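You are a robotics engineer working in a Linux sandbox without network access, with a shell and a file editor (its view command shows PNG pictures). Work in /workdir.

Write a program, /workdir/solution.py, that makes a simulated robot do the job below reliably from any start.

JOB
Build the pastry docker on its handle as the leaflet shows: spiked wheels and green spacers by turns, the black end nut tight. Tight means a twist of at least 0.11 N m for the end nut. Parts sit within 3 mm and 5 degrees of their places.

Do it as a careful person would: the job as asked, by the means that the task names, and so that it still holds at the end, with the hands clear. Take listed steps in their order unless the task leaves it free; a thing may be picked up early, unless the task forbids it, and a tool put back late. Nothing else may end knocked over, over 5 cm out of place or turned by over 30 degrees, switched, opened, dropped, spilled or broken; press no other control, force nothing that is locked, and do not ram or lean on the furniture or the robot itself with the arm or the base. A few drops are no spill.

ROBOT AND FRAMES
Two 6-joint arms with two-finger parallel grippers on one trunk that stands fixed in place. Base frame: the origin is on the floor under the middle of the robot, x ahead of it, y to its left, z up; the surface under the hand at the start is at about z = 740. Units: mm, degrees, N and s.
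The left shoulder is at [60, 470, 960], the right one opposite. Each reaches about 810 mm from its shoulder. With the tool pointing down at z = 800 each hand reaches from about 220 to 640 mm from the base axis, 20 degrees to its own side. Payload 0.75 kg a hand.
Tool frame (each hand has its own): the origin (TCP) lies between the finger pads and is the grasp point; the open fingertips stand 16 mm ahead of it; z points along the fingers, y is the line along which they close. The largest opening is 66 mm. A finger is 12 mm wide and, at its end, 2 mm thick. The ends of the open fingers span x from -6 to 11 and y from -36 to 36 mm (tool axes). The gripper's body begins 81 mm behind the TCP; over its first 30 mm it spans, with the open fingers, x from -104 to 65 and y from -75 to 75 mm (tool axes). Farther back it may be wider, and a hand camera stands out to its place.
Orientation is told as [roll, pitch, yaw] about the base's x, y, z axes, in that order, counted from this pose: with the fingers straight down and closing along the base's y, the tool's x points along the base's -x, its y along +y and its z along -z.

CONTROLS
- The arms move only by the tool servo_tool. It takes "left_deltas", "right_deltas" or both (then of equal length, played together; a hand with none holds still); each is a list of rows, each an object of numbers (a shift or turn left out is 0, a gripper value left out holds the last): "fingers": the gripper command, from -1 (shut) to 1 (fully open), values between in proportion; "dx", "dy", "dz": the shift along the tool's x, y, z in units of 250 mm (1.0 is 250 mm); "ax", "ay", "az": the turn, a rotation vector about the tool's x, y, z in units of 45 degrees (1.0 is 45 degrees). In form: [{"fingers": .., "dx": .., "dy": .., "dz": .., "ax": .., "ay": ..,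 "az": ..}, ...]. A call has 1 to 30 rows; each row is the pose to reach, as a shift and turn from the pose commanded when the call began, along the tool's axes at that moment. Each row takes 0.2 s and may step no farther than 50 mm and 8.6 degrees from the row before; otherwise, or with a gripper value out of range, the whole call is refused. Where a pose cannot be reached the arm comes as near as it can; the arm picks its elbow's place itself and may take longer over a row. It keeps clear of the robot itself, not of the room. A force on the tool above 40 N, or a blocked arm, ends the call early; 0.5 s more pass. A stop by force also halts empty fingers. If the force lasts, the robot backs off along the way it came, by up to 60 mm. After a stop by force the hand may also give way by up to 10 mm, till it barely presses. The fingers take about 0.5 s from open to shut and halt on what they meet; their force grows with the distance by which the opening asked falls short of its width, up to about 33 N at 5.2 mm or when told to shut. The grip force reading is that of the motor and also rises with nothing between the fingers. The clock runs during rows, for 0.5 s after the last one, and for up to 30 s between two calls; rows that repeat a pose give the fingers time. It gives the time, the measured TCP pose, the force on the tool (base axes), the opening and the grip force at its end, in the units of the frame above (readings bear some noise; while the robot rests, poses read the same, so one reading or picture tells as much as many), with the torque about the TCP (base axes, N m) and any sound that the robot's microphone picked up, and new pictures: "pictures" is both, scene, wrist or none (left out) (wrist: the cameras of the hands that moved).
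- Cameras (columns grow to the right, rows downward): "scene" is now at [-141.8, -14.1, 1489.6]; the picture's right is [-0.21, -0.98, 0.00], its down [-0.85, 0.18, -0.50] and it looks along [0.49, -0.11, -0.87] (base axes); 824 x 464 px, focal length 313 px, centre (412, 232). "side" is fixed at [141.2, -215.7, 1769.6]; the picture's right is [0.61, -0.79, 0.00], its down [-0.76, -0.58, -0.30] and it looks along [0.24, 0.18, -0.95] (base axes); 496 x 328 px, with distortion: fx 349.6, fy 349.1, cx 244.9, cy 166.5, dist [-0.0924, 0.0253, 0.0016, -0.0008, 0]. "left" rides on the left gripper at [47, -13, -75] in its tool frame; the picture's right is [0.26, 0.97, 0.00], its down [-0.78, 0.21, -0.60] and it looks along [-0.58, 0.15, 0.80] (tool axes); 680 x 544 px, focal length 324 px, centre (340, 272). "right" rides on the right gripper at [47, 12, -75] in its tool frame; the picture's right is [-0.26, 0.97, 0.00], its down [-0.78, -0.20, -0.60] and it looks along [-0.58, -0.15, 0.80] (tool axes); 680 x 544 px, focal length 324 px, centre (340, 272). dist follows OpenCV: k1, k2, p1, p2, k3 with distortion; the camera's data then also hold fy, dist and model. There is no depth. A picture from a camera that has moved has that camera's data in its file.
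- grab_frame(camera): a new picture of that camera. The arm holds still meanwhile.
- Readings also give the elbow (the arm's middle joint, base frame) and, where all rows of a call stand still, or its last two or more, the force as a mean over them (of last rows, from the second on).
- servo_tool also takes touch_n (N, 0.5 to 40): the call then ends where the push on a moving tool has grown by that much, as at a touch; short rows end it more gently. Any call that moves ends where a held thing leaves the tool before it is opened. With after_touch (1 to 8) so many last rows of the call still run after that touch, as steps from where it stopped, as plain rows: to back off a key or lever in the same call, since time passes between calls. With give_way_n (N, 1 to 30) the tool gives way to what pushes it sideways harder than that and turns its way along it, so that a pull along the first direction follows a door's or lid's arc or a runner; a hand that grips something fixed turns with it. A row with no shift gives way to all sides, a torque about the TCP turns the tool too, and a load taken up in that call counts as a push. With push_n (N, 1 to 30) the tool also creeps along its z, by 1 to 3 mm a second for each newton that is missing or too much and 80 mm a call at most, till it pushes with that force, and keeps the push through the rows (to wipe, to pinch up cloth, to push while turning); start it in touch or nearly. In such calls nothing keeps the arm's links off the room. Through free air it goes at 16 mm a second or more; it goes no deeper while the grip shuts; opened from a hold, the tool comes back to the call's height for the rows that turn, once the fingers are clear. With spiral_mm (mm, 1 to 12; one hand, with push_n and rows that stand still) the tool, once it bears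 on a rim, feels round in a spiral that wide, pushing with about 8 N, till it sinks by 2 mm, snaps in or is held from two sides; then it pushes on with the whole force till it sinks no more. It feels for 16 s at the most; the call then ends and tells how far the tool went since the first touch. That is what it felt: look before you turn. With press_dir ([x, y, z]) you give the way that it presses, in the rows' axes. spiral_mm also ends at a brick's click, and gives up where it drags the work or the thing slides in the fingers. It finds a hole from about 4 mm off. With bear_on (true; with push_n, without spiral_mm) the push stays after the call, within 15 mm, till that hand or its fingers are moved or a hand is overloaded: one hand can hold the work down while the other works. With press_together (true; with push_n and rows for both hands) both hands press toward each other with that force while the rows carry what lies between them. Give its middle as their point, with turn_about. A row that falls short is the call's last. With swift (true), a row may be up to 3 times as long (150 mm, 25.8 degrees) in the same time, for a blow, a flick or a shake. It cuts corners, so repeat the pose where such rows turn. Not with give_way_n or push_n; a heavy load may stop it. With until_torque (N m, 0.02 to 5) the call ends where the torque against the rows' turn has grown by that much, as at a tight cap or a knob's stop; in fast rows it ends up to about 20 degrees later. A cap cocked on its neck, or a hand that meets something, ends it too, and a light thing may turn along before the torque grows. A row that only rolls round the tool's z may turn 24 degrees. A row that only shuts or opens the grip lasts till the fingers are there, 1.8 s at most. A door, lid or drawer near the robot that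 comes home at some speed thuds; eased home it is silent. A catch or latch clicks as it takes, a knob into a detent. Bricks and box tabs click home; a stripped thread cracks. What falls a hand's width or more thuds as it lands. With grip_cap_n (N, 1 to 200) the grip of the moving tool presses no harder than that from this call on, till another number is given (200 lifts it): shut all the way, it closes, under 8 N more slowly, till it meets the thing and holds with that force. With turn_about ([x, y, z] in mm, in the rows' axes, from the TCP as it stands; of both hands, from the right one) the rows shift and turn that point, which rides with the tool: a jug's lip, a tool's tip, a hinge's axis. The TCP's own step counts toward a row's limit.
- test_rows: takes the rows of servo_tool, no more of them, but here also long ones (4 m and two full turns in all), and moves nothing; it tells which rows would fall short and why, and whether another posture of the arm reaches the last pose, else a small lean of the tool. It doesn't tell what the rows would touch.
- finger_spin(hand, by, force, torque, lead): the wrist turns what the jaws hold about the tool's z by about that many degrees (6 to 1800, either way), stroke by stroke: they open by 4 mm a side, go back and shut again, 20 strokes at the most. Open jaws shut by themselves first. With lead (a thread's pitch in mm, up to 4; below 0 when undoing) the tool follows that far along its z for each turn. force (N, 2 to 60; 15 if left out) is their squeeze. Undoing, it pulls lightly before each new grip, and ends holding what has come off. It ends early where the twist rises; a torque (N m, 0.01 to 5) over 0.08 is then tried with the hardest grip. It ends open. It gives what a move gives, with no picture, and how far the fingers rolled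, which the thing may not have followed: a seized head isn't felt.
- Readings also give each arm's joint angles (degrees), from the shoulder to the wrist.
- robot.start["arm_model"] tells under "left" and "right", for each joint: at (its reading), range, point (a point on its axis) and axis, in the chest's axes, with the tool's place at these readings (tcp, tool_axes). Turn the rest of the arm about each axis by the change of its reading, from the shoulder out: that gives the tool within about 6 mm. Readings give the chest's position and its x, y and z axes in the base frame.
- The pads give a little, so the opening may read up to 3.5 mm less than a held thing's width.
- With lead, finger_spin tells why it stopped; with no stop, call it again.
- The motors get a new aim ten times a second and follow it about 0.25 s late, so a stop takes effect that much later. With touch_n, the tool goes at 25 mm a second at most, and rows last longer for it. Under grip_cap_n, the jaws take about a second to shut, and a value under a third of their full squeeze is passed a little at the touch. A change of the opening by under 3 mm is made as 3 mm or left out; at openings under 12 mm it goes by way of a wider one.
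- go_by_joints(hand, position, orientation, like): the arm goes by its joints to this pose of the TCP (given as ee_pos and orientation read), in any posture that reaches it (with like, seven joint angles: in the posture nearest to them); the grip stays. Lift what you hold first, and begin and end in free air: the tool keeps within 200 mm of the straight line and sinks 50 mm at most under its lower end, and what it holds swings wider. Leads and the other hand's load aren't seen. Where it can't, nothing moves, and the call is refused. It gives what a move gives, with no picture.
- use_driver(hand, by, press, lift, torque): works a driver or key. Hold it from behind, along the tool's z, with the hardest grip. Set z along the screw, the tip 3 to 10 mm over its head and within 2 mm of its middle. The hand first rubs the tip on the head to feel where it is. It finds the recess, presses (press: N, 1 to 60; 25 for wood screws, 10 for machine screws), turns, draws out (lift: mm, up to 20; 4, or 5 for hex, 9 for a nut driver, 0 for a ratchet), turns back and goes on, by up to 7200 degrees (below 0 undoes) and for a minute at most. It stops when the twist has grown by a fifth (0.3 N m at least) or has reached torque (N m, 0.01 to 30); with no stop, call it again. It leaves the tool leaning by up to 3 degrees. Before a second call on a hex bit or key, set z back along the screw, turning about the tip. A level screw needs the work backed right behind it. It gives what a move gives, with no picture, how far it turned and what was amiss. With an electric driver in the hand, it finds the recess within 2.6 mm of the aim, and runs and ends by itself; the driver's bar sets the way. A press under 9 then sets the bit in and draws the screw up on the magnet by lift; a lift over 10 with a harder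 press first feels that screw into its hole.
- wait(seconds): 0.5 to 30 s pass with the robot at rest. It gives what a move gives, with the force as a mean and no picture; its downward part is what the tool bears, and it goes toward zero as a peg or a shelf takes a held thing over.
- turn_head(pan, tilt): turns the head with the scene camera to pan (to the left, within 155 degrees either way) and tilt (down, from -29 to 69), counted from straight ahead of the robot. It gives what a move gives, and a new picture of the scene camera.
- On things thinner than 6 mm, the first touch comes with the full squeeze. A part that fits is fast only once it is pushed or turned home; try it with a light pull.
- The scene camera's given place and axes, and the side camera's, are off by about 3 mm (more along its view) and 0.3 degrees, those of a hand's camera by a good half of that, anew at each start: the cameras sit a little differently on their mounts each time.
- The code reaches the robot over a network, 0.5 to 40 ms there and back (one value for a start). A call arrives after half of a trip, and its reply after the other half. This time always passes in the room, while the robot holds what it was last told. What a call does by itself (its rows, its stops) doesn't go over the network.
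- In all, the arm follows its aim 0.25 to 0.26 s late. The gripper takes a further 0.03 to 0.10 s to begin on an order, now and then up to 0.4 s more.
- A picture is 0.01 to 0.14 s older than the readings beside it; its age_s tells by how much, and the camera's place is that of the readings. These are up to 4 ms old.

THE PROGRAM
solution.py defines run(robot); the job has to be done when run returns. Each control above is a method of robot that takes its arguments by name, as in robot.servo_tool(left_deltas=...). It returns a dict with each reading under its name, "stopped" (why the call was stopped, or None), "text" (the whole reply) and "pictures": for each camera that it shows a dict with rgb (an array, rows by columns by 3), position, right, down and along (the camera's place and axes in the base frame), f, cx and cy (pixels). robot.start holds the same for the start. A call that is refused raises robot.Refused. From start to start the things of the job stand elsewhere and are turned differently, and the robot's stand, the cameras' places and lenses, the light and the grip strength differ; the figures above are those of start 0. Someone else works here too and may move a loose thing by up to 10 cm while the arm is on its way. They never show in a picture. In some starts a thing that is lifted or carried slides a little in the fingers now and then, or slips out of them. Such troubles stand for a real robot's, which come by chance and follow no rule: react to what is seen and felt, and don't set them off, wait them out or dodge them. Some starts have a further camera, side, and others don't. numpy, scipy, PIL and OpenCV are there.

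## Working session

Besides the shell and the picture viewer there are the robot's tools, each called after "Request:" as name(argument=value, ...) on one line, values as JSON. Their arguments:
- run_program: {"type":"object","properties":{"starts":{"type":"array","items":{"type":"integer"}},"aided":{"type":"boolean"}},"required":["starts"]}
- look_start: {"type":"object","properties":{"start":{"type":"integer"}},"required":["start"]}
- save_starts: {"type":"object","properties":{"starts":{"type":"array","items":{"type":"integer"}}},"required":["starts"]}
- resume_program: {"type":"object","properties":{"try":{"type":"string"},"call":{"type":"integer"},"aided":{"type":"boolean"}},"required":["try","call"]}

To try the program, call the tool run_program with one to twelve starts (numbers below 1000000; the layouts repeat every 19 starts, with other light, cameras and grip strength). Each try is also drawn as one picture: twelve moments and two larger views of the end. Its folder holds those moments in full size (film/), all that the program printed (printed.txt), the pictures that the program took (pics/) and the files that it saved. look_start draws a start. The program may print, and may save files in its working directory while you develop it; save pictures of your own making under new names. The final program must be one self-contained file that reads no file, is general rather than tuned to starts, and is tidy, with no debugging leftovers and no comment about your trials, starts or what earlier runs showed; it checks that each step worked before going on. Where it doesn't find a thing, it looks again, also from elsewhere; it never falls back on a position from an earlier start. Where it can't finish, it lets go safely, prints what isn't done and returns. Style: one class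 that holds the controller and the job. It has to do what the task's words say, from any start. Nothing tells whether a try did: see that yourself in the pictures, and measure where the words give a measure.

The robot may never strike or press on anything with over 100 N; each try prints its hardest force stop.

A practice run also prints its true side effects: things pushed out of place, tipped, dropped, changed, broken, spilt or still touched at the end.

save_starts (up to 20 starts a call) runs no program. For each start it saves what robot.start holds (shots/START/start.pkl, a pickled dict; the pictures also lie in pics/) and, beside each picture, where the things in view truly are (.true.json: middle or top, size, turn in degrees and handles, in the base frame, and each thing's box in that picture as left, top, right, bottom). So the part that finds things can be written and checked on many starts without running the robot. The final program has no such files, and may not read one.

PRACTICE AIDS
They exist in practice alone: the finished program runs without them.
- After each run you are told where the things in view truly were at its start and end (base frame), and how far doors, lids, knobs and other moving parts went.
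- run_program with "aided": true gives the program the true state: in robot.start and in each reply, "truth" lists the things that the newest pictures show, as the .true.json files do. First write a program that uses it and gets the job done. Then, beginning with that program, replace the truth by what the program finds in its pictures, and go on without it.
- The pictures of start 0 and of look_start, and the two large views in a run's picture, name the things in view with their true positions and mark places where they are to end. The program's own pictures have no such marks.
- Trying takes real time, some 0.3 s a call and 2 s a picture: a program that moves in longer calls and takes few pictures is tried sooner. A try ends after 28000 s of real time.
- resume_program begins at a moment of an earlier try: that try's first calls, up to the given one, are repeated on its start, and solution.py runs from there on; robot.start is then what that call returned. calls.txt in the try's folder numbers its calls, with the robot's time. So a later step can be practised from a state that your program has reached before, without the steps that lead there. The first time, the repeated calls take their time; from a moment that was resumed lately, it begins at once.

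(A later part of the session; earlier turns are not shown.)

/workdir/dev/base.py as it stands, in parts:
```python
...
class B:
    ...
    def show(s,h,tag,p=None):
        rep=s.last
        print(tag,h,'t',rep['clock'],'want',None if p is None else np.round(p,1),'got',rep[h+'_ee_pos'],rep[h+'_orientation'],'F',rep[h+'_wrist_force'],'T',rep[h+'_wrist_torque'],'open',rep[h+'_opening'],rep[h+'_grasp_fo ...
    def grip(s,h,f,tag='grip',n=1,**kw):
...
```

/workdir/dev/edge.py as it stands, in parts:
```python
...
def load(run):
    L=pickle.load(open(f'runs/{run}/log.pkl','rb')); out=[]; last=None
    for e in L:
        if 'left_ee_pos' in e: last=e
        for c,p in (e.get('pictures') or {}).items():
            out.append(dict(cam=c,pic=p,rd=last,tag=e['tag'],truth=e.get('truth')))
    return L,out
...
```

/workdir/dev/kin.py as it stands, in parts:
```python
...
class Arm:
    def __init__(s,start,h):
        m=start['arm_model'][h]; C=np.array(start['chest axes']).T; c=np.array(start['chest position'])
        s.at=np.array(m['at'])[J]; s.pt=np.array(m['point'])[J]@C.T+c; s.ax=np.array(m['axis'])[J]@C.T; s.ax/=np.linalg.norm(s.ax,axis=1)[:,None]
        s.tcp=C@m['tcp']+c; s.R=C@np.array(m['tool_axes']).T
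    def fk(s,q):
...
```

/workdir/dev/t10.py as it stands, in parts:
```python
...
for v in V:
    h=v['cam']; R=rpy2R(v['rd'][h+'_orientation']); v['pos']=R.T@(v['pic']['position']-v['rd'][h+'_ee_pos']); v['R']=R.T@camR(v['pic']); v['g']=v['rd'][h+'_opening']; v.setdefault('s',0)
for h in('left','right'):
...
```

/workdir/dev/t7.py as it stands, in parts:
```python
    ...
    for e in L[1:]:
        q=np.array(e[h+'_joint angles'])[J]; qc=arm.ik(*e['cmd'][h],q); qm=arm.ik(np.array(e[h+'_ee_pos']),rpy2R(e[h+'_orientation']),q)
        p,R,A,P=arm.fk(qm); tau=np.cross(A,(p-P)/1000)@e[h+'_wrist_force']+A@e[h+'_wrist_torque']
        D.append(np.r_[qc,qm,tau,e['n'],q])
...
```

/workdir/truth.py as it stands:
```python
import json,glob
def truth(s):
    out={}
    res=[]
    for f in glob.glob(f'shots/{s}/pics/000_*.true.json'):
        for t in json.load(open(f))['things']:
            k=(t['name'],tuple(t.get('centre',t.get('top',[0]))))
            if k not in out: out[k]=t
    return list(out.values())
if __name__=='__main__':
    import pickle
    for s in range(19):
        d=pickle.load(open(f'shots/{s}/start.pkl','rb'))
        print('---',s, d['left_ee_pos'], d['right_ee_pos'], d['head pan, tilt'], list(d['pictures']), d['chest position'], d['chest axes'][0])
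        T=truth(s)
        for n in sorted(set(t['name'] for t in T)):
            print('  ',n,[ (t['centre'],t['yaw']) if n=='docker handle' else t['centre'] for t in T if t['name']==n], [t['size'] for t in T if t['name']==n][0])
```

View /workdir/pics/a.png

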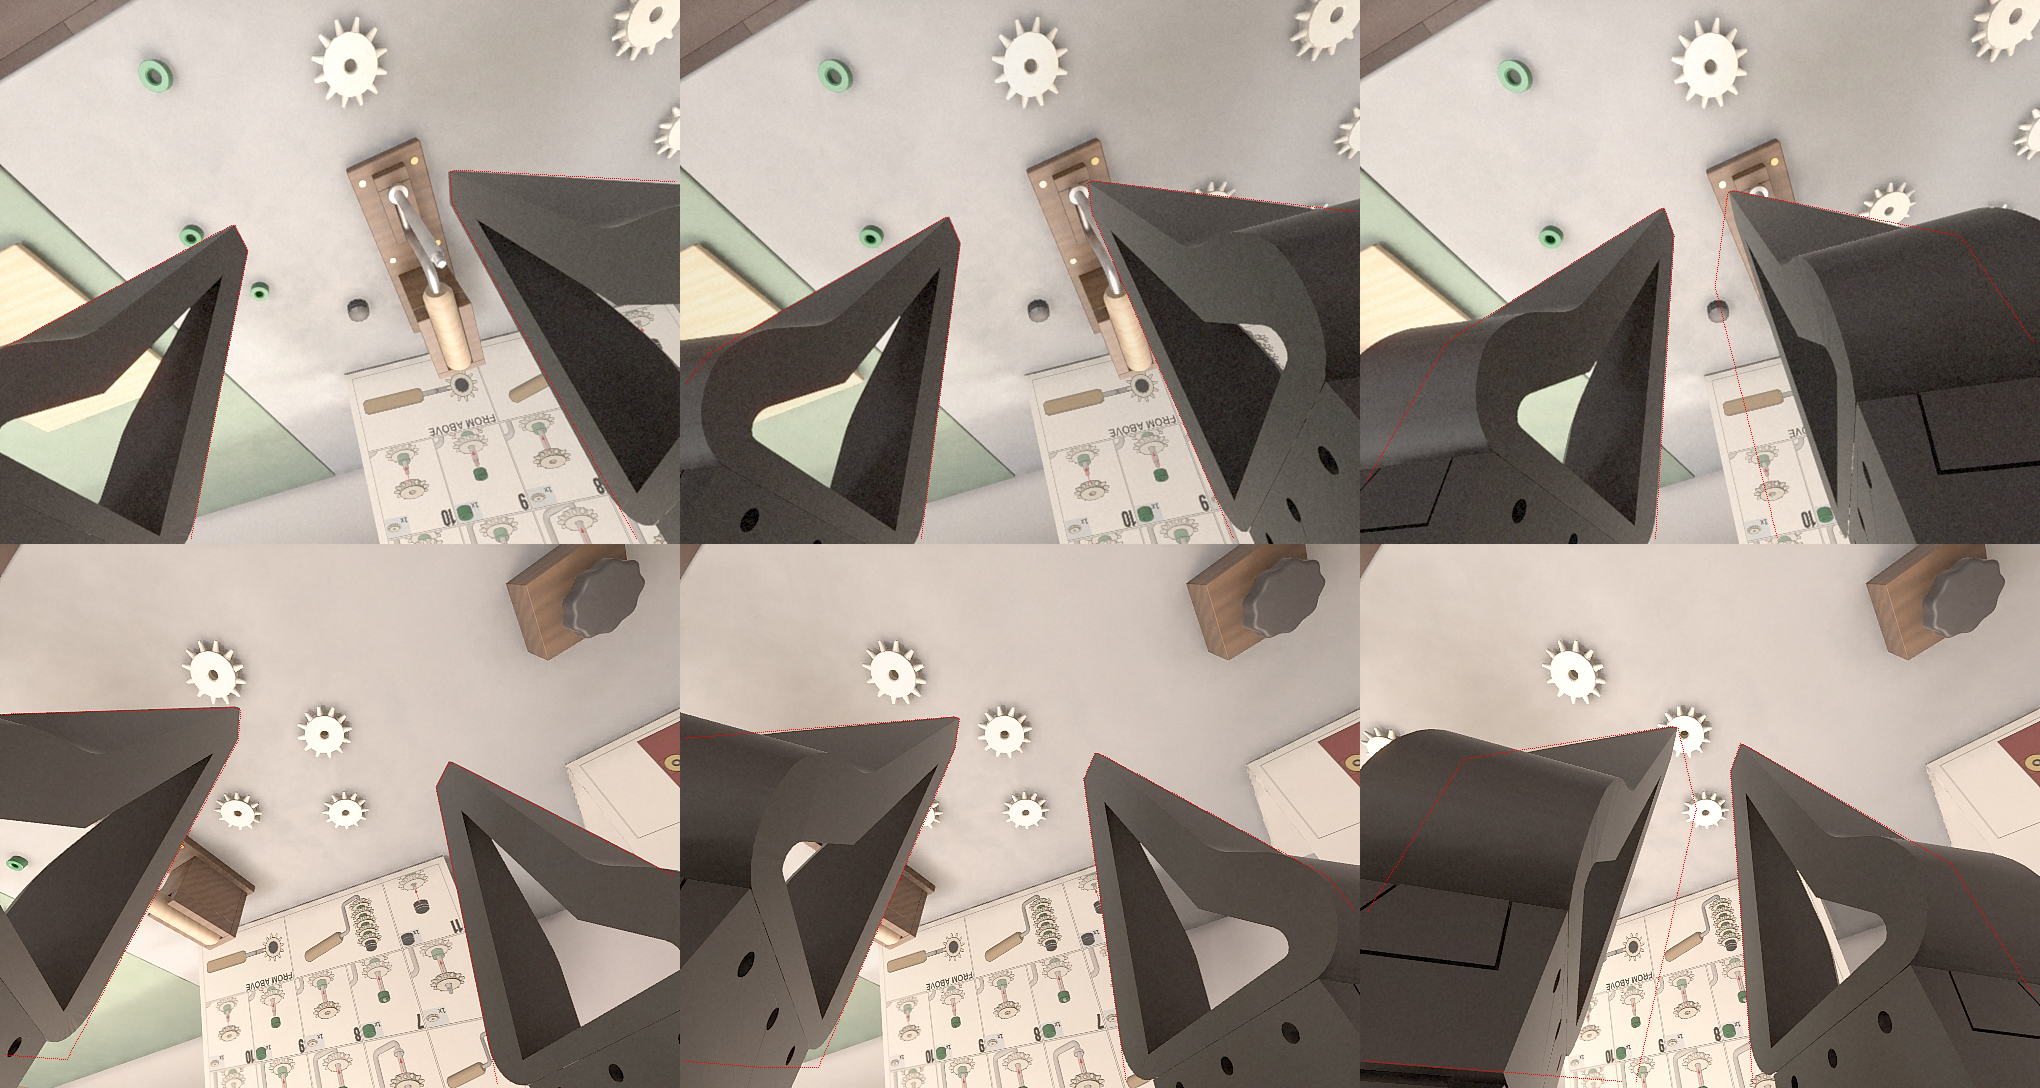

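```bash
cd /workdir; mkdir -p src; cat > src/10_head.py <<'E'
"""Builds the pastry docker: five wheels and four spacers by turns, then the end nut.

The hand cameras find the parts and the cradle by their outlines. Every picture also corrects an
estimate of how far the joints truly are from their readings, so all poses in the job are true
poses in one map. Lengths are in mm, angles in degrees, poses are 4 x 4 matrices.
"""
from types import SimpleNamespace as Record

import cv2
import numpy as np
from scipy import ndimage


# ---------------------------------------------------------------- geometry

def rotation(vector):
    return cv2.Rodrigues(np.radians(np.asarray(vector, float)))[0]


def rotation_vector(matrix):
    return np.degrees(cv2.Rodrigues(np.ascontiguousarray(matrix[:3, :3]))[0].ravel())


def pose(place=(0, 0, 0), axes=np.eye(3)):
    result = np.eye(4)
    result[:3, :3], result[:3, 3] = axes, place
    return result


def inverse(frame):
    return pose(-frame[:3, :3].T @ frame[:3, 3], frame[:3, :3].T)


def carry(frame, points):
    return np.asarray(points, float) @ frame[:3, :3].T + frame[:3, 3]


def nudged(frame, shift=(0, 0, 0), turn=(0, 0, 0)):
    """The pose shifted and turned about its own origin, both along the outer axes."""
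    return pose(frame[:3, 3] + shift, rotation(turn) @ frame[:3, :3])


def difference(frame, other):
    """The shift and turn that take the other pose to this one."""
    return np.r_[frame[:3, 3] - other[:3, 3], rotation_vector(frame[:3, :3] @ other[:3, :3].T)]


def tool_axes(yaw, pitch=0.0, roll=0.0):
    return (rotation((0, 0, yaw)) @ rotation((0, pitch, 0)) @ rotation((roll, 0, 0))
            @ np.diag([-1.0, 1.0, -1.0]))


def heading(vector):
    return np.degrees(np.arctan2(vector[1], vector[0]))


def lathe(profile, sides=32):
    """Corners of a body of revolution about z, from (radius, height) pairs."""
    angle = np.arange(sides) * 2 * np.pi / sides
    return np.vstack([np.c_[r * np.cos(angle), r * np.sin(angle), np.full(sides, z)] for r, z in profile])


def box(xs, ys, zs):
    return np.array([(x, y, z) for x in xs for y in ys for z in zs], float)


def lying(points):
    """A body of revolution about z laid along x."""
    return points[:, [2, 0, 1]]


# ---------------------------------------------------------------- the robot and the kit

TABLE = 740.0
HANDS = ("right", "left")
JOINTS = [0, 1, 3, 4, 5, 6]                 # the joints that move, among the seven that are read
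DEAD_BAND = np.array([0.15, 1.05, 0.38, 0.18, 0.25, 0.15])  # how far friction holds each joint back
FULL_OPENING = 66.0
FINGERTIP = 16.0

# Outlines are unions of convex bodies. A part's origin is the middle of its underside.
SPIKE = lying(lathe([(2.9, 18.4), (1.0, 26.9)], 12)) + (0, 0, 5)
KINDS = {
    "wheel": Record(radius=27.0, height=10.0, shade="bright", tilt_floor=0.7,
                    bodies=[lathe([(18.5, 0), (18.9, 0.4), (18.9, 9.6), (18.5, 10)], 48)]
                    + [SPIKE @ rotation((0, 0, 30 * k)).T for k in range(12)]),
    "spacer": Record(radius=9.5, height=10.0, shade="not_red", tilt_floor=4.0,
                     bodies=[lathe([(9.1, 0), (9.5, 0.4), (9.5, 9.6), (9.1, 10)])]),
    "nut": Record(radius=12.5, height=16.0, shade="dark", tilt_floor=6.0,
                  bodies=[lathe([(11.5, 0), (12.2, 1), (12.2, 11), (11, 13), (7, 15), (1, 16)])]),
}
ORDER = ["wheel", "spacer"] * 4 + ["wheel", "nut"]

# The cradle's origin is on the table under the axle; its x runs along the handle.
COLLAR, SHOULDER, AXLE_TIP = 31.0, 122.0, 133.0
CRADLE = [box((-26, 191.3), (-32, 32), (0, 10)), box((96.5, 187), (-24.1, 24.1), (10, 80.8))]
HANDLE = [lying(lathe([(12, 72), (12, 177)], 16)) + (0, 0, 77), lying(lathe([(4, 43), (4, 75)], 8)) + (0, 0, 77),
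          lathe([(4, 20), (4, 80)], 8) + (47, 0, 0), lathe([(4, 20), (4, AXLE_TIP)], 12)]


def finger_bodies(opening):
    """The two finger blades, then the two finger roots, in the tool frame."""
    blade = np.array([(9.4, -0.3, 16), (-0.4, -0.3, 16), (9.4, 1.6, 16), (-0.4, 1.6, 16), (19.5, 4.9, -38),
                      (19.5, 27.7, -38), (-27, 7.1, -58), (-27, 25, -58)])
    root = box((-27, 24), (5.5, 30), (-43, -66))
    return [(body + (0, opening / 2, 0)) * (1, side, 1) for body in (blade, root) for side in (-1, 1)]


class Trouble(Exception):
    """A step of the job could not be done."""


class DockerBuilder:
    """The controller of both arms and the job that they do."""

    def __init__(self, robot):
        self.robot = robot
        self.arms = {hand: self.make_arm(hand) for hand in HANDS}
        self.note(robot.start)
        # The map: joint errors of both arms, the cradle's x, y and yaw, then x and y of each part.
        self.state, self.covariance = np.zeros(15), np.zeros((15, 15))
        self.cradle_found = False
        self.parts, self.stack = [], []
        for arm in self.arms.values():
            self.start_estimate(arm)
E
cat > src/20_kin.py <<'E'

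    # ------------------------------------------------------------ kinematics

    def make_arm(self, hand):
        start = self.robot.start
        model = start["arm_model"][hand]
        chest = pose(start["chest position"], np.array(start["chest axes"]).T)
        axes = np.array(model["axis"])[JOINTS] @ chest[:3, :3].T
        left, _, right = np.linalg.svd(np.array(model["tool_axes"]).T)
        arm = Record(hand=hand, side=1 if hand == "left" else -1, zero=np.array(model["at"])[JOINTS],
                     limits=np.array(model["range"])[JOINTS], points=carry(chest, model["point"])[JOINTS],
                     axes=axes / np.linalg.norm(axes, axis=1)[:, None], home=chest @ pose(model["tcp"], left @ right),
                     errors=slice(6 * HANDS.index(hand), 6 * HANDS.index(hand) + 6),
                     lag=np.zeros(6), held=None, fingers=1.0)
        arm.shoulder = arm.points[1]
        arm.wrist = carry(inverse(arm.home), arm.points[4])
        arm.given_mount = inverse(self.read_pose(start, hand)) @ self.camera_pose(start["pictures"][hand])
        arm.mount = arm.given_mount
        return arm

    @staticmethod
    def read_pose(reply, hand):
        roll, pitch, yaw = reply[hand + "_orientation"]
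        return pose(reply[hand + "_ee_pos"], tool_axes(yaw, pitch, roll))

    @staticmethod
    def camera_pose(picture):
        left, _, right = np.linalg.svd(np.array([picture["right"], picture["down"], picture["along"]]).T)
        return pose(picture["position"], left @ right)

    @staticmethod
    def forward(arm, joints, about=None):
        """The tool's pose and, per degree of each joint, the motion of a point that rides on it."""
        frame, axes, points = np.eye(4), np.zeros((6, 3)), np.zeros((6, 3))
        for k, angle in enumerate(joints - arm.zero):
            axes[k], points[k] = frame[:3, :3] @ arm.axes[k], carry(frame, arm.points[k])
            turn = rotation(arm.axes[k] * angle)
            frame = frame @ pose(arm.points[k] - turn @ arm.points[k], turn)
        tool = frame @ arm.home
        lever = (tool[:3, 3] if about is None else about) - points
        return tool, np.vstack([np.radians(np.cross(axes, lever)).T, axes.T])

    def solve(self, arm, goal, seed):
        """The joint angles near the seed that give a pose, or None."""
        joints = np.array(seed, float)
        for _ in range(40):
            tool, jacobian = self.forward(arm, joints)
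            miss = difference(goal, tool)
            if np.abs(miss).max() < 0.01:
                return joints
            step = np.linalg.solve(jacobian.T @ jacobian + 1e-5 * np.eye(6), jacobian.T @ miss)
            joints += step / max(1.0, np.abs(step[:5]).max() / 15, abs(step[5]) / 45)
            joints[2] = max(joints[2], 14.0)
        return None

    def motors_for(self, arm, goal):
        """The motor angles that put the tool at a true pose, or None where that is out of easy reach."""
        wrist = carry(goal, arm.wrist) - arm.shoulder
        if not 170 < np.linalg.norm(wrist) < 591:
            return None
        swing = -arm.side * heading(wrist)
        joints = self.solve(arm, goal, (swing, 30, 70, 0, 80, swing + arm.side * heading(-goal[:3, 0])))
        if joints is None:
            return None
        joints[5] = (joints[5] + 180) % 360 - 180
        motors = joints - self.state[arm.errors]
        inside = (motors > arm.limits[:, 0] + 4) & (motors < arm.limits[:, 1] - 4)
        return motors if inside.all() and abs(motors[3]) < 80 and motors[4] > 20 else None

    def tool(self, arm, motors=None):
        """The tool's true pose."""
        return self.forward(arm, (arm.motors if motors is None else motors) + self.state[arm.errors])[0]

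    # ------------------------------------------------------------ motion

    def note(self, reply):
        self.reply = reply
        for hand, arm in self.arms.items():
            rough = np.array(reply[hand + "_joint angles"], float)[JOINTS]
            exact = self.solve(arm, self.read_pose(reply, hand), rough)
            arm.motors = rough if exact is None else exact
            arm.opening, arm.squeeze = reply[hand + "_opening"], reply[hand + "_grasp_force"]
            arm.force = np.array(reply[hand + "_wrist_force"], float)
        return reply

    def follow(self, arm, path, settle=0, **options):
        """Drives the motors through a list of angles, one row each, leading every joint by its friction."""
        path = list(path)
        while path:
            before, command = arm.motors, arm.motors + arm.lag
            origin = inverse(self.forward(arm, command)[0])
            reached, lag, rows, last = before, arm.lag, [], np.eye(4)
            while path and len(rows) < 24:
                goal = path.pop(0)
                way = np.sign(goal - reached) * (np.abs(goal - reached) > 0.06)
                lag = np.where(way == 0, lag, way * np.maximum(DEAD_BAND, way * lag))
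                reached = np.where(way == 0, reached, goal)
                command = reached + lag
                step = origin @ self.forward(arm, command)[0]
                gap = difference(step, last)
                count = int(max(np.linalg.norm(gap[:3]) / 48, np.linalg.norm(gap[3:]) / 8.4)) + 1
                rows += [self.row(arm, nudged(last, gap[:3] * k / count, gap[3:] * k / count))
                         for k in range(1, count + 1)]
                last = step
            rows += [] if path else rows[-1:] * settle
            reply = self.note(self.robot.servo_tool(**{arm.hand + "_deltas": rows}, **options))
            if reply["stopped"]:
                arm.lag = np.zeros(6)
                return reply["stopped"]
            moved = np.abs(arm.motors - before) > 0.5
            lag = np.clip(command - arm.motors, -DEAD_BAND - 0.3, DEAD_BAND + 0.3)
            arm.lag = np.where(moved & (way != 0), lag + 0.5 * (way * DEAD_BAND - lag), lag)
        return None

    @staticmethod
    def row(arm, step):
        numbers = np.r_[step[:3, 3] / 250, rotation_vector(step) / 45]
        return dict(zip(("dx", "dy", "dz", "ax", "ay", "az"), numbers.tolist()), fingers=float(arm.fingers))

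    def line(self, arm, motors, goal, pace):
        """Motor angles along a straight line to a true pose, a pace apart."""
        start, errors = self.tool(arm, motors), self.state[arm.errors]
        gap = difference(goal, start)
        count = int(max(np.linalg.norm(gap[:3]) / pace, np.linalg.norm(gap[3:]) / 6)) + 1
        path = []
        for k in range(1, count + 1):
            joints = self.solve(arm, nudged(start, gap[:3] * k / count, gap[3:] * k / count), motors + errors)
            if joints is None:
                raise Trouble(f"the {arm.hand} arm cannot reach that far")
            motors = joints - errors
            path.append(motors)
        return path

    def sweep(self, arm, motors, goal, pace):
        """Motor angles along an even turn of all joints, a pace apart."""
        gap = difference(self.tool(arm, goal), self.tool(arm, motors))
        turn = max(np.linalg.norm(gap[3:]), np.abs(goal - motors).max())
        count = int(max(np.linalg.norm(gap[:3]) / pace, turn / 7)) + 1
        return [motors + (goal - motors) * k / count for k in range(1, count + 1)]

    def slide(self, arm, goal, pace=15.0, **options):
        return self.follow(arm, self.line(arm, arm.motors, goal, pace), **options)

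    def place_exactly(self, arm, goal, within, tries=6):
        """Corrects the tool until it is within (sideways, vertical) mm of the goal."""
        for attempt in range(tries + 1):
            miss = difference(goal, self.tool(arm))
            if np.hypot(*miss[:2]) < within[0] and abs(miss[2]) < within[1] and np.abs(miss[3:]).max() < 1.2:
                return True
            if attempt < tries:
                self.slide(arm, goal, 10.0)
        return False

    def set_fingers(self, arm, opening, **options):
        arm.fingers = 2 * opening / FULL_OPENING - 1
        rows = [{"fingers": float(arm.fingers)}]
        return self.note(self.robot.servo_tool(**{arm.hand + "_deltas": rows}, **options))
E
cat > src/30_vision.py <<'E'

    # ------------------------------------------------------------ outlines in a picture

    def make_view(self, arm, picture):
        rgb = np.asarray(picture["rgb"], np.float32)
        motors = self.solve(arm, self.camera_pose(picture) @ inverse(arm.given_mount), arm.motors)
        grey = rgb.mean(axis=2)
        view = Record(rgb=rgb, focal=picture["f"], centre=np.array([picture["cx"], picture["cy"]]),
                      motors=arm.motors if motors is None else motors,
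                      shades={"bright": grey, "dark": -grey, "not_red": -rgb[..., 0], "not_blue": -rgb[..., 2]})
        self.aim_view(arm, view)
        return view

    def aim_view(self, arm, view):
        view.tool = self.tool(arm, view.motors)
        view.camera = view.tool @ arm.mount

    @staticmethod
    def project(view, points):
        local = (points - view.camera[:3, 3]) @ view.camera[:3, :3]
        depth = np.maximum(local[..., 2], 1.0)
        return view.centre + view.focal * local[..., :2] / depth[..., None], depth

    def cover(self, view, bodies, margin=0):
        """The mask of the pixels that convex bodies hide."""
        mask = np.zeros(view.rgb.shape[:2], np.uint8)
        for body in bodies:
            pixels, depth = self.project(view, body)
            if (depth > 1).sum() > 2:
                hull = cv2.convexHull(np.round((pixels[depth > 1] - 0.5) * 16).astype(np.int32))
                cv2.fillConvexPoly(mask, hull, 1, shift=4)
        if margin:
            mask = cv2.dilate(mask, cv2.getStructuringElement(cv2.MORPH_ELLIPSE, (2 * margin + 1,) * 2))
        return mask > 0

    def outline(self, view, bodies, hidden):
        """Points on the visible outer edge of convex bodies, with their pixels and outward normals."""
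        points, normals = [np.zeros((0, 3))], [np.zeros((0, 2))]
        for body in bodies:
            pixels, depth = self.project(view, body)
            if depth.min() < 5:
                continue
            first = cv2.convexHull(pixels.astype(np.float32), returnPoints=False)[:, 0]
            second = np.roll(first, -1)
            side = pixels[second] - pixels[first]
            length = np.linalg.norm(side, axis=1) + 1e-9
            ends = np.cumsum(length)
            along = np.arange(0.5, ends[-1], np.clip(ends[-1] / 250, 1.5, 4))
            k = np.searchsorted(ends, along)
            share = 1 - (ends[k] - along) / length[k]
            share = share * depth[first[k]] / (share * depth[first[k]] + (1 - share) * depth[second[k]])
            points.append(body[first[k]] + (body[second[k]] - body[first[k]]) * share[:, None])
            normals.append(side[k, ::-1] * (1, -1) / length[k, None])
        points, normals = np.vstack(points), np.vstack(normals)
        pixels = self.project(view, points)[0]
        beyond = np.floor(pixels + 2 * normals).astype(int)
        keep = ((beyond >= 5) & (beyond < np.array(hidden.shape[::-1]) - 5)).all(axis=1)
        keep[keep] = ~(hidden | self.cover(view, bodies))[beyond[keep, 1], beyond[keep, 0]]
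        return points[keep], pixels[keep], normals[keep]

    @staticmethod
    def find_edges(shade, pixels, normals, reach):
        """Along each normal, where the shade falls most steeply, and by what share."""
        steps = np.arange(-reach - 1.5, reach + 1.6, 0.5, dtype=np.float32)
        places = (pixels[:, None] - 0.5 + normals[:, None] * steps[:, None]).astype(np.float32)
        profile = cv2.remap(shade, places, None, cv2.INTER_LINEAR, borderMode=cv2.BORDER_REPLICATE)
        fall, steps = profile[:, :-4] - profile[:, 4:], steps[2:-2]
        rows = np.arange(len(fall))
        best = 1 + (fall * (1 - 0.3 * (steps / steps[-1]) ** 2))[:, 1:-1].argmax(axis=1)
        before, peak, after = fall[rows, best - 1], fall[rows, best], fall[rows, best + 1]
        fine = np.clip(0.5 * (before - after) / np.minimum(before - 2 * peak + after, -1e-6), -1, 1)
        level = np.maximum(np.abs(profile[rows, best]), np.abs(profile[rows, best + 4])) + 10
        return steps[best] + 0.5 * fine, np.where(peak >= 0.9 * np.maximum(before, after), peak / level, 0)

    def fit(self, view, bodies, guess, shade, hidden, spread, reaches=(5, 3, 2, 2)):
        """Moves a model from a guessed pose until its outline lies on the picture's edges.

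        The result holds the pose, the share of the outline that has an edge under it, and what the
        edges alone say about a further shift and turn (information and pull)."""
        frame, swell = guess, 0.0
        prior = np.diag(1 / np.r_[spread, 0.3] ** 2)
        for reach in reaches:
            points, pixels, normals = self.outline(view, [carry(frame, body) for body in bodies], hidden)
            if len(points) < 15:
                return None
            offset, contrast = self.find_edges(view.shades[shade], pixels, normals, reach)
            depth = self.project(view, points)[1]
            slope = np.c_[normals, -((pixels - view.centre) * normals).sum(axis=1) / view.focal]
            slope = slope * (view.focal / depth)[:, None] @ view.camera[:3, :3].T
            jacobian = np.c_[slope, np.radians(np.cross(points - frame[:3, 3], slope)), np.ones(len(points))]
            drift, step = np.r_[difference(frame, guess), swell], np.zeros(7)
            for scale in (reach, 0.5 * reach, 0.3 * reach):
                miss = offset - swell - jacobian @ step
                weight = (contrast > 0.05) / (1 + (miss / scale) ** 2) ** 2 / (0.09 * max(1.0, len(points) / 40))
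                information = jacobian.T @ (jacobian * weight[:, None])
                step = np.linalg.solve(information + prior, jacobian.T @ (weight * (offset - swell)) - prior @ drift)
            miss = offset - swell - jacobian @ step
            frame, swell = nudged(frame, step[:3], step[3:6]), swell + step[6]
        pull = jacobian.T @ (weight * miss)
        share = information[:6, 6] / (information[6, 6] + prior[6, 6])
        return Record(pose=frame, count=len(points), support=np.mean((np.abs(miss) < 0.9) & (contrast > 0.05)),
                      information=information[:6, :6] - np.outer(share, information[6, :6]),
                      pull=pull[:6] - share * (pull[6] - prior[6, 6] * swell))

    def calibrate_camera(self, arm, picture):
        """Finds where the camera truly sits on the hand from the outline of the open fingertips."""
        view = self.make_view(arm, picture)
        view.camera = arm.given_mount
        blades = finger_bodies(arm.opening)[:2]
        tips = self.cover(view, [box((-16, 20), (-60, 60), (-15, 22))])
        found = self.fit(view, blades, np.eye(4), "dark", ~tips, (2, 2, 2, 0.1, 0.1, 0.1), (14, 9, 5, 3, 2, 2))
        if found and found.support > 0.6:
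            arm.mount = inverse(found.pose) @ arm.given_mount
            return True
        return False

    # ------------------------------------------------------------ finding things

    def hand_cover(self, arm, view, with_part=True):
        bodies = [carry(view.tool, body) for body in finger_bodies(arm.opening)]
        if arm.held and with_part:
            kind = KINDS[arm.held.kind]
            bodies.append(carry(view.tool @ arm.held.grip, lathe([(kind.radius, 0), (kind.radius, kind.height)])))
        return self.cover(view, bodies, 4)

    def handle_bodies(self):
        """The handle and what is on its axle."""
        bodies, height = list(HANDLE), COLLAR
        for name in self.stack:
            bodies.append(lathe([(KINDS[name].radius, height), (KINDS[name].radius, height + KINDS[name].height)]))
            height += KINDS[name].height
        return [carry(self.cradle(), body) for body in bodies]

    def table_image(self, view, hidden):
        """The picture as seen from straight above, 1 mm a pixel, with a mask of what is seen well."""
        x, y = np.meshgrid(np.arange(140.0, 760), np.arange(-580.0, 400), indexing="ij")
        points = np.stack([x, y, np.full_like(x, TABLE + 6)], axis=-1)
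        pixels, depth = self.project(view, points)
        pixels = (pixels - 0.5).astype(np.float32)
        rgb = cv2.remap(cv2.GaussianBlur(view.rgb, (0, 0), 0.6), pixels, None, cv2.INTER_LINEAR)
        ray = points - view.camera[:3, 3]
        steep = -ray[..., 2] / np.linalg.norm(ray, axis=-1)
        seen = (cv2.remap((~hidden).astype(np.uint8), pixels, None, cv2.INTER_NEAREST) > 0)
        seen &= (depth > 1) & (steep > 0.5) & (view.focal * steep / depth > 0.45)
        if seen.any():
            grey = rgb.mean(axis=2)
            plain = seen & (grey >= np.median(grey[seen]))
            rgb = rgb / np.maximum(np.median(rgb[plain] / (grey[plain, None] + 1), axis=0), 0.3)
        return Record(rgb=rgb.astype(np.float32), seen=seen, points=points)

    def spot_parts(self, table):
        """Rough (kind, place, yaw) of whatever looks like a wheel, a spacer or the nut."""
        x, y = np.meshgrid(np.arange(-27.0, 28), np.arange(-27.0, 28), indexing="ij")
        radius, angle = np.hypot(x, y), np.arctan2(y, x)

        def mean(image, low, high, wave=1.0):
            ring = (radius >= low) & (radius <= high)
            return cv2.filter2D(image, -1, (ring * wave / ring.sum()).astype(np.float32))

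        seen, grey = table.seen.astype(np.float32), table.rgb.mean(axis=2) + 1
        detail = (grey / cv2.GaussianBlur(grey, (0, 0), 3) - 1) * seen
        spikes = mean(detail, 20, 25.5, np.cos(12 * angle)) + 1j * mean(detail, 20, 25.5, np.sin(12 * angle))
        green = (table.rgb[..., 1] - table.rgb[..., [0, 2]].max(axis=2)) / (table.rgb[..., 1] + 15) * seen
        tint = np.ptp(table.rgb, axis=2) / (grey + 20)
        around = mean(grey * seen, 17, 21) / np.maximum(mean(seen, 17, 21), 0.1)
        scores = {
            "wheel": np.abs(spikes) / np.sqrt(np.abs(mean(detail ** 2, 20, 25.5)) + 4e-4) / 0.3,
            "spacer": (mean(green, 4, 9) - 1.5 * np.abs(mean(green, 15, 19))) / 0.09,
            "nut": (1 - mean(grey, 0, 11) / (around + 1) - mean(tint, 0, 11)) / 0.3,
        }
        spots = []
        for name, score in scores.items():
            size = KINDS[name].radius
            score = score * (mean(seen, 0, size) > (0.7 if name == "wheel" else 0.85))
            peaks = np.argwhere((score > 1) & (score == ndimage.maximum_filter(score, 31)))
            for i, j in sorted(peaks, key=lambda peak: -score[tuple(peak)])[:10]:
                spots.append((name, table.points[i, j] - (0, 0, 6), np.degrees(np.angle(spikes[i, j])) / 12))
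        return spots

    def spot_cradle(self, view, hidden):
        """The rough x, y and yaw of the brown cradle, or None."""
        red, blue = view.rgb[..., 0], view.rgb[..., 2]
        warmth = (red - blue) / (red + blue + 20)
        brown = np.clip((warmth - np.median(warmth[~hidden])) / 0.12, 0, 1).astype(np.float32)
        brown = cv2.GaussianBlur(np.where(hidden, np.float32(0.5), brown), (0, 0), 2)
        inside = np.vstack([box(range(-18, 90, 12), (-24, 24), (10,)), box(range(104, 185, 16), (-17, 17), (80,))])
        outside = np.vstack([box(range(-18, 90, 12), (-42, 42), (5,)), box((-37,), range(-24, 25, 8), (5,))])
        places = box(np.arange(200, 560, 4), np.arange(-380, 60, 4), (TABLE,))
        best = (0.6, None)
        for yaw in range(-30, 31, 3):
            score = 0
            for points, sign in ((inside, 1), (outside, -1)):
                pixels = self.project(view, places[:, None] + points @ rotation((0, 0, yaw)).T)[0]
                score = score + sign * cv2.remap(brown, pixels.astype(np.float32), None, cv2.INTER_LINEAR,
                                                 borderValue=0.5).mean(axis=1)
            if score.max() > best[0]:
                best = (score.max(), np.r_[places[score.argmax(), :2], yaw])
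        return best[1]

    # ------------------------------------------------------------ the map

    def start_estimate(self, arm):
        """Joint errors turn the hand by some degrees, but shift it by little."""
        shift = self.forward(arm, arm.motors, about=carry(self.tool(arm), (0, 0, -60)))[1][:3]
        information = np.diag(1 / np.array([1.0, 2.5, 3, 3, 3.5, 3.5]) ** 2) + shift.T @ shift / 7 ** 2
        self.covariance[arm.errors, arm.errors] = np.linalg.inv(information)
        arm.last_look = arm.motors
        arm.calibrated = self.calibrate_camera(arm, self.robot.start["pictures"][arm.hand])

    def cradle(self):
        return pose((*self.state[12:14], TABLE), rotation((0, 0, self.state[14])))

    def place_of(self, part):
        return np.r_[self.state[part.slots], TABLE]

    def loosen(self, slots, values, spread):
        """Starts the estimate of a thing's place afresh."""
        self.state[slots] = values
        self.covariance[slots, :] = self.covariance[:, slots] = 0
        self.covariance[slots, slots] = spread ** 2

    def add_part(self, name, place, yaw=0.0):
        size = len(self.state)
        self.state, self.covariance = np.r_[self.state, 0, 0], np.pad(self.covariance, (0, 2))
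        part = Record(kind=name, slots=[size, size + 1], yaw=yaw, seen=0, failures=0)
        self.loosen(part.slots, place[:2], 60.0)
        self.parts.append(part)
        return part

    def drop_part(self, part):
        self.parts = [other for other in self.parts if other is not part]

    def update_map(self, arm, view, sightings):
        """Corrects the map by fitted poses, each given as (slots, fit, least error in 6 axes).

        Returns for each how badly it disagrees with the corrected map."""
        self.aim_view(arm, view)
        seen = [inverse(view.tool) @ found.pose for _, found, _ in sightings]
        prior, state = self.state.copy(), self.state.copy()
        for _ in range(4):
            information, pull, misfits = np.zeros_like(self.covariance), np.zeros_like(state), []
            for (slots, found, floor), local in zip(sightings, seen):
                joints = view.motors + state[arm.errors]
                measured = self.forward(arm, joints)[0] @ local
                yaw = state[slots[2]] if len(slots) == 3 else heading(measured[:3, 0])
                miss = difference(pose((*state[slots[:2]], TABLE), rotation((0, 0, yaw))), measured)
                jacobian = np.zeros((6, len(state)))
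                jacobian[:, arm.errors] = -self.forward(arm, joints, about=measured[:3, 3])[1]
                jacobian[[0, 1, 5][:len(slots)], slots] = 1
                soften = np.linalg.inv(np.eye(6) + found.information * np.square(floor))
                weight = soften @ found.information
                force = soften @ found.pull - weight @ miss
                information += jacobian.T @ weight @ jacobian
                pull += jacobian.T @ force
                misfits.append(force @ np.linalg.solve(weight + 1e-3 * np.eye(6), force))
            covariance = np.linalg.solve(np.eye(len(state)) + self.covariance @ information, self.covariance)
            state = prior + covariance @ (pull + information @ (state - prior))
        return Record(state=state, covariance=(covariance + covariance.T) / 2, misfits=misfits)

    def adopt(self, arm, view, update):
        self.state, self.covariance = update.state, update.covariance
        self.aim_view(arm, view)

    def see_parts(self, arm, view, hidden):
        """Finds the loose parts in a picture, matches them to the map and corrects it."""
        table = self.table_image(view, hidden)
        finds = []
        for name, place, yaw in self.spot_parts(table):
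            kind, eye = KINDS[name], view.camera[:3, 3]
            distance = np.linalg.norm(place - eye)
            found = self.fit(view, kind.bodies, pose(place, rotation((0, 0, yaw))), kind.shade, hidden,
                             (0.05 * distance,) * 3 + (3, 3, 5), (2 + int(900 / distance), 3, 2, 2))
            if found and found.support > 0.6 and abs(found.pose[2, 3] - TABLE) < 0.1 * distance:
                ray = found.pose[:3, 3] - eye
                finds.append(Record(kind=name, fit=found, place=(eye + ray * (TABLE - eye[2]) / ray[2])[:2],
                                    floor=(0.2 + distance / 700,) * 3 + (kind.tilt_floor,) * 2 + (1e3,)))
        self.match(arm, view, finds)
        while finds:
            update = self.update_map(arm, view, [(find.part.slots, find.fit, find.floor) for find in finds])
            worst = finds[int(np.argmax(update.misfits))]
            if max(update.misfits) < 25:
                before = view.tool
                self.adopt(arm, view, update)
                for find in finds:
                    find.part.yaw = heading((view.tool @ inverse(before) @ find.fit.pose)[:3, 0])
                    find.part.seen += 1
                break
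            if worst.part.seen:
                worst.part.seen = 0
                self.loosen(worst.part.slots, worst.place, 60.0)
            else:
                finds = [find for find in finds if find is not worst]
                self.drop_part(worst.part)
        clear = cv2.erode(table.seen.astype(np.uint8), np.ones((61, 61), np.uint8), borderValue=0)
        for part in self.parts:
            i, j = np.round(self.place_of(part) - table.points[0, 0])[:2].astype(int)
            in_view = 0 <= i < clear.shape[0] and 0 <= j < clear.shape[1] and clear[i, j]
            if in_view and not any(find.part is part for find in finds):
                part.seen = min(part.seen, 2) - 1
                if part.seen <= 0:
                    self.drop_part(part)
        return [find.part for find in finds]

    def match(self, arm, view, finds):
        """Gives each find its part in the map, allowing for one common shift, or a new part."""
        known, best = list(self.parts), (0.0, {})
        gaps = {(i, j): self.place_of(part)[:2] - find.place for i, find in enumerate(finds)
                for j, part in enumerate(known) if part.kind == find.kind}
        if gaps:
            middle = np.r_[np.mean([find.place for find in finds], axis=0), TABLE]
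            jacobian = self.forward(arm, view.motors + self.state[arm.errors], about=middle)[1][:2]
            doubt = np.sqrt(np.trace(jacobian @ self.covariance[arm.errors, arm.errors] @ jacobian.T)) + 5
        for shift in gaps.values():
            pairs = {}
            for i, j in sorted(gaps, key=lambda pair: np.linalg.norm(gaps[pair] - shift)):
                near = np.linalg.norm(gaps[i, j] - shift) < KINDS[finds[i].kind].radius + 8
                if near and i not in pairs and j not in pairs.values():
                    pairs[i] = j
            score = len(pairs) - (np.linalg.norm(shift) / (2.5 * doubt)) ** 2
            best = max(best, (score, pairs), key=lambda option: option[0])
        for i, find in enumerate(finds):
            find.part = known[best[1][i]] if i in best[1] else self.add_part(find.kind, find.place)

    def see_cradle(self, arm, view, hidden):
        """Fits the cradle's outline and corrects the map by it. Tells whether that worked."""
        slots = [12, 13, 14]
        if not self.cradle_found:
            rough = self.spot_cradle(view, hidden)
            if rough is None:
                return False
            self.loosen(slots, rough, 60.0)
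        hidden = hidden | self.cover(view, self.handle_bodies(), 3)
        found = self.fit(view, CRADLE, self.cradle(), "not_blue", hidden, (6, 6, 6, 1.5, 1.5, 3), (12, 8, 5, 3, 2, 2))
        if not found or found.support < 0.65 or found.count < 50:
            return False
        update = self.update_map(arm, view, [(slots, found, (0.2, 0.2, 0.3, 0.1, 0.1, 0.1))])
        if update.misfits[0] > 40:
            return False
        self.adopt(arm, view, update)
        self.cradle_found = True
        return True

    def snap(self, arm):
        return self.make_view(arm, self.robot.grab_frame(camera=arm.hand)["pictures"][arm.hand])

    def look(self, arm):
        """Takes a picture with a hand's camera and brings the map up to date with it."""
        view = self.snap(arm)
        travel = np.abs(view.motors - arm.last_look)
        drift = np.full(len(self.state), 0.5 ** 2)
        drift[:15] = 0
        drift[arm.errors] = 0.03 ** 2 + (0.02 * np.minimum(travel, 40)) ** 2 + (0.01 * np.linalg.norm(travel[:5])) ** 2
        self.covariance += np.diag(drift)
        arm.last_look = view.motors
        hand = self.hand_cover(arm, view)
        fixed = [carry(self.cradle(), body) for body in CRADLE] + self.handle_bodies() if self.cradle_found else []
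        view.parts = self.see_parts(arm, view, hand | self.cover(view, fixed, 2))
        view.shows_cradle = self.see_cradle(arm, view, hand)
        return view
E
cat src/10_head.py src/20_kin.py src/30_vision.py > dev/core.py
cat > dev/t11.py <<'E'
import sys,time; sys.path.insert(0,'dev'); sys.path.insert(0,'.')
from core import *
from truth import truth
import pickle
np.set_printoptions(suppress=True,linewidth=200,precision=1)
NAME={'spiked wheel':'wheel','green spacer':'spacer','end nut':'nut'}
class Fake:
    def __init__(s,d): s.start=d
    def grab_frame(s,camera): return s.start
for s in range(19):
    d=pickle.load(open(f'shots/{s}/start.pkl','rb')); t0=time.time(); b=DockerBuilder(Fake(d)); T=truth(s)
    H=[t for t in T if t['name']=='docker handle'][0]; a=np.radians(H['yaw']+90); O=np.r_[np.array(H['centre'][:2])-83.6*np.array([np.cos(a),np.sin(a)]),H['yaw']+90]
    out=''
    for h in HANDS:
        arm=b.arms[h]; v=b.look(arm); out+=f" {h} cal {arm.calibrated} {difference(arm.mount,arm.given_mount)[:3]} n={len(v.parts)} cr={v.shows_cradle} dq={b.state[arm.errors]}"
    print(s,f'{time.time()-t0:.1f}s',out,'cradle err',b.state[12:15]-O)
    l=[]
    for p in b.parts:
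        e=min((b.place_of(p)[:2]-t['centre'][:2] for t in T if NAME.get(t['name'])==p.kind),key=np.linalg.norm)
        l.append(f"{p.kind[0]}{p.seen}{np.round(e).astype(int)}" + ('' if np.linalg.norm(e)<25 else f' !!!{b.place_of(p)[:2]}'))
    print('    ',' '.join(l))
E
python3 dev/t11.py
```

```text
0 1.3s  right cal True [-0.3 -2.   1.7] n=6 cr=True dq=[-0.8 -1.5  1.1  3.4 -3.6  1.1] left cal True [-1.4 -0.9 -1. ] n=3 cr=True dq=[ 0.3 -0.2  0.4 -1.  -2.4 -0.1] cradle err [ 7.8 -1.4  0.8]
     w1[ 7 -3] w2[ 6 -2] w2[5 0] s1[6 5] s1[6 4] n1[10 -2] w1[5 1]
1 1.2s  right cal True [-1.  -0.5 -0.3] n=5 cr=True dq=[ 0.7  0.3 -0.  -3.3  0.3 -0. ] left cal True [0.1 0.1 0.7] n=7 cr=True dq=[-0.3 -0.5 -0.5  1.8 -0.8  0.2] cradle err [ 3.7 -2.4  0.1]
     w2[ 4 -1] s1[ 4 -2] s2[ 4 -2] s2[ 3 -1] n2[ 4 -3] w1[3 0] w1[ 6 -1] w1[ 3 -2]
2 1.2s  right cal True [-1.   0.8  2.1] n=6 cr=True dq=[ 0.6  0.4 -0.5 -2.7  1.3  0.2] left cal True [ 0.7 -0.7  1.2] n=3 cr=True dq=[-1.2  0.4 -1.1  3.6  3.   2.7] cradle err [-5.6  1.   2.1]
     w2[-11   1] w2[-17   4] s1[1 1] s1[-2  2] s1[-6 -2] n1[0 6] w1[-18  -4]
3 1.3s  right cal True [-1.2 -0.9  0.8] n=7 cr=True dq=[ 0.5 -0.3 -0.7 -2.2 -0.1 -0.6] left cal True [-0.9 -1.3  4.2] n=5 cr=True dq=[-1.5 -1.3  0.5  2.5 -1.   7. ] cradle err [5.3 3.9 1.8]
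     w2[5 8] w2[ 3 11] w1[10 10] s1[5 3] s1[6 3] s1[6 3] n1[10  5] w1[ 0 10] w1[1 5] n1[6 8]
4 1.2s  right cal True [ 0.7  0.8 -1.2] n=5 cr=True dq=[ 0.9  0.   2.6 -4.4 -4.7 -0.2] left cal True [0.4 0.  2.1] n=4 cr=True dq=[-0.6 -0.7  0.5  2.3  1.8 -2.2] cradle err [11.3  0.8  3.9]
     w1[ 3 -2] s1[26  5] !!![ 357.3 -316.6] s2[17 -1] n1[17  8] w1[-6  7] w1[ 6 -4] w1[ 0 -4]
5 1.2s  right cal True [ 2.9 -0.4 -0.3] n=7 cr=True dq=[-0.8  0.3  1.6  3.3 -1.6 -0.3] left cal True [-0.6 -0.9  2.8] n=2 cr=True dq=[ 0.3  0.   0.3 -1.2 -0.9 -0.2] cradle err [4.9 6.8 0.8]
     w2[3 6] w1[2 6] w2[2 6] s1[ 1 18] s1[ 7 10] s1[ 4 16] n1[ 3 12]
6 1.2s  right cal True [ 1.  -2.3 -1.6] n=6 cr=True dq=[ 0.1  0.7 -0.8 -0.4  2.2 -0.3] left cal True [-0.6  0.3  0.5] n=3 cr=True dq=[ 0.1  0.9 -1.5  1.5  3.  -2.6] cradle err [-0.1  7.9  0.9]
     w2[-1  4] w2[-5  2] s1[ 5 10] s1[2 7] s1[1 6] s1[2 8] w1[-5  5]
7 1.2s  right cal True [ 0.5 -1.2  0.1] n=6 cr=True dq=[-1.1  0.2 -0.2  5.   0.5  0.2] left cal True [ 0.6 -1.5 -0.4] n=4 cr=False dq=[ 0.3  0.2 -0.3 -3.   2.9  0.3] cradle err [-1.8  8.4  0.9]
     w2[-3  8] w2[-4  5] s1[ 0 11] s1[-2  9] s1[1 5] n1[ 0 11] w1[-8  7] w1[-6  5]
8 1.1s  right cal True [-2.1 -0.5  1.1] n=6 cr=True dq=[-1.   0.8  1.3  4.7 -3.   4.8] left cal True [ 2.1  0.5 -0.2] n=3 cr=False dq=[-0.6 -0.3  0.7  0.9  1.3 -1.1] cradle err [-11.4   8.8  -3.7]
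     w2[-7  2] w2[ 0 -2] s1[-43  14] !!![ 465.  -270.1] s1[-15  22] !!![ 203.3 -219.5] s1[-14  17] n1[-27   7] !!![ 462.9 -220.9] w1[1 6]
9 1.2s  right cal True [0.6 0.2 3.8] n=8 cr=True dq=[ 0.3  0.3 -0.1 -1.3  0.4 -0.1] left cal True [0.8 1.3 0.5] n=3 cr=True dq=[-0.  -0.5  0.2  0.1 -1.8  0.3] cradle err [ 3.6  0.5 -0.5]
     w2[5 2] w2[8 2] w2[6 1] s1[ 2 -2] s1[2 1] s1[2 3] s1[2 2] n1[1 0]
10 1.2s  right cal True [ 0.2  0.6 -1.9] n=5 cr=True dq=[-0.8  0.2 -0.9  3.9  2.   0.3] left cal True [ 2.4 -2.6 -0.4] n=7 cr=True dq=[-0.7 -1.9  1.8  4.1 -1.1 -1.6] cradle err [-0.1  3.8  0.1]
     w1[0 3] w2[0 4] s1[0 3] s2[1 4] n1[1 3] w1[-1  4] w1[2 3] w1[0 3] s1[1 4] s1[0 5]
11 1.1s  right cal True [ 0.4 -0.3  2. ] n=6 cr=True dq=[ 0.6  0.1 -0.1 -2.5  0.3 -0.6] left cal True [-2.4  2.4  1.2] n=3 cr=True dq=[ 0.9 -0.3  0.6 -4.1 -2.1 -3.3] cradle err [ 0.1 -0.  -2. ]
     w2[4 0] w1[ 4 -3] w2[8 0] s1[-5 -3] s2[-2 -3] n1[-2 -4]
12 1.5s  right cal True [-1.4  0.2  0.6] n=6 cr=False dq=[ 0.3  0.3  0.4 -1.5 -0.3  0.1] left cal True [-1.3 -0.5  2.1] n=3 cr=False dq=[ 0.7 -0.6  0.3 -3.1  1.1 -2.5] cradle err [29.1  8.3 -3. ]
     w1[9 2] w2[8 7] s1[-3  5] s1[-4 10] s1[-1 10] n1[-3  2] w1[ 3 13] n1[183 332] !!![633.  138.8]
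13 1.2s  right cal True [-1.1 -2.1  0.2] n=7 cr=True dq=[-0.8 -1.4  2.3  3.2 -6.   2.3] left cal True [ 3.1 -0.7  0.5] n=2 cr=False dq=[-0.1 -1.   0.8  0.6 -2.9  0.4] cradle err [18.3 42.5 -0.5]
     w1[21 45] !!![363.6  63.6] w1[18 43] !!![275.5   6.6] w1[18 47] !!![259.  123.3] s1[8 7] s1[13 48] !!![ 347.1 -119.9] s1[ 5 -1] n1[20 41] !!![ 531.2 -112.9] w1[14 -3] n1[181 295] !!![691.7 141. ]
14 1.2s  right cal True [-0.6 -0.1  2.8] n=7 cr=True dq=[-0.   1.6 -0.1  0.4  0.   4.4] left cal True [-0.5 -0.7  0.5] n=4 cr=False dq=[ 0.7 -0.3  0.3 -3.5 -0.1 -5. ] cradle err [-11.3   7.4  -2.8]
     w2[-8  2] w1[-4 -2] w2[-4  4] s1[-21  15] !!![ 374.7 -396.5] s1[-15  10] s1[-12  11] n1[-21   5] w1[1 3] n1[151 306] !!![670.2  34.9]
15 1.1s  right cal True [-1.  -1.9  1.2] n=8 cr=True dq=[-0.7 -0.3  0.2  2.9 -0.8  0.7] left cal True [ 0.4 -0.9 -2.4] n=7 cr=False dq=[-0.9 -0.7  0.3  3.8  1.8 -1.9] cradle err [ 4.2 -0.3  2.1]
     w2[-2 -2] w2[0 4] w2[ 1 -2] w1[0 2] s1[-4  7] s2[4 3] s2[4 0] n1[9 3] w1[-4  5] s1[5 2]
16 1.1s  right cal True [-0.1 -0.7  1.5] n=6 cr=True dq=[-0.2 -0.6  1.8  0.6 -4.2  1.7] left cal True [-0.   0.3  0.8] n=5 cr=True dq=[-0.6 -1.4  1.3 -0.2  1.  -0.8] cradle err [ 1.5 14.6  0.9]
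     w1[ 2 16] w2[ 1 16] s1[ 5 27] !!![ 295.4 -321.9] s2[ 1 19] s1[ 3 19] n1[ 0 20] w1[ 4 18] w1[ 2 17] w1[ 2 15]
17 1.1s  right cal True [-1.9 -1.5  1.5] n=4 cr=True dq=[ 0.6 -0.1  0.1 -2.7 -0.3 -0.1] left cal True [ 1.1 -0.  -1.4] n=4 cr=True dq=[ 0.8  1.4 -1.  -1.3 -0.8  2.4] cradle err [ 8.5  3.5 -1.5]
     w2[9 0] w1[13  1] s1[2 0] n2[5 0] w1[12 -3] w1[10  0]
18 1.1s  right cal True [-1.1  0.3  2.4] n=7 cr=True dq=[-0.3 -0.7 -0.1  1.6 -0.8  2. ] left cal True [ 1.7 -0.9  0.1] n=2 cr=True dq=[-0.8 -0.3  0.1  0.5 -0.1  2.1] cradle err [ 9.4 -1.4  0.8]
     w2[7 1] w1[ 5 -2] w1[ 7 -4] w2[4 4] s1[10 -2] s1[ 8 -3] n1[19 -4]
```

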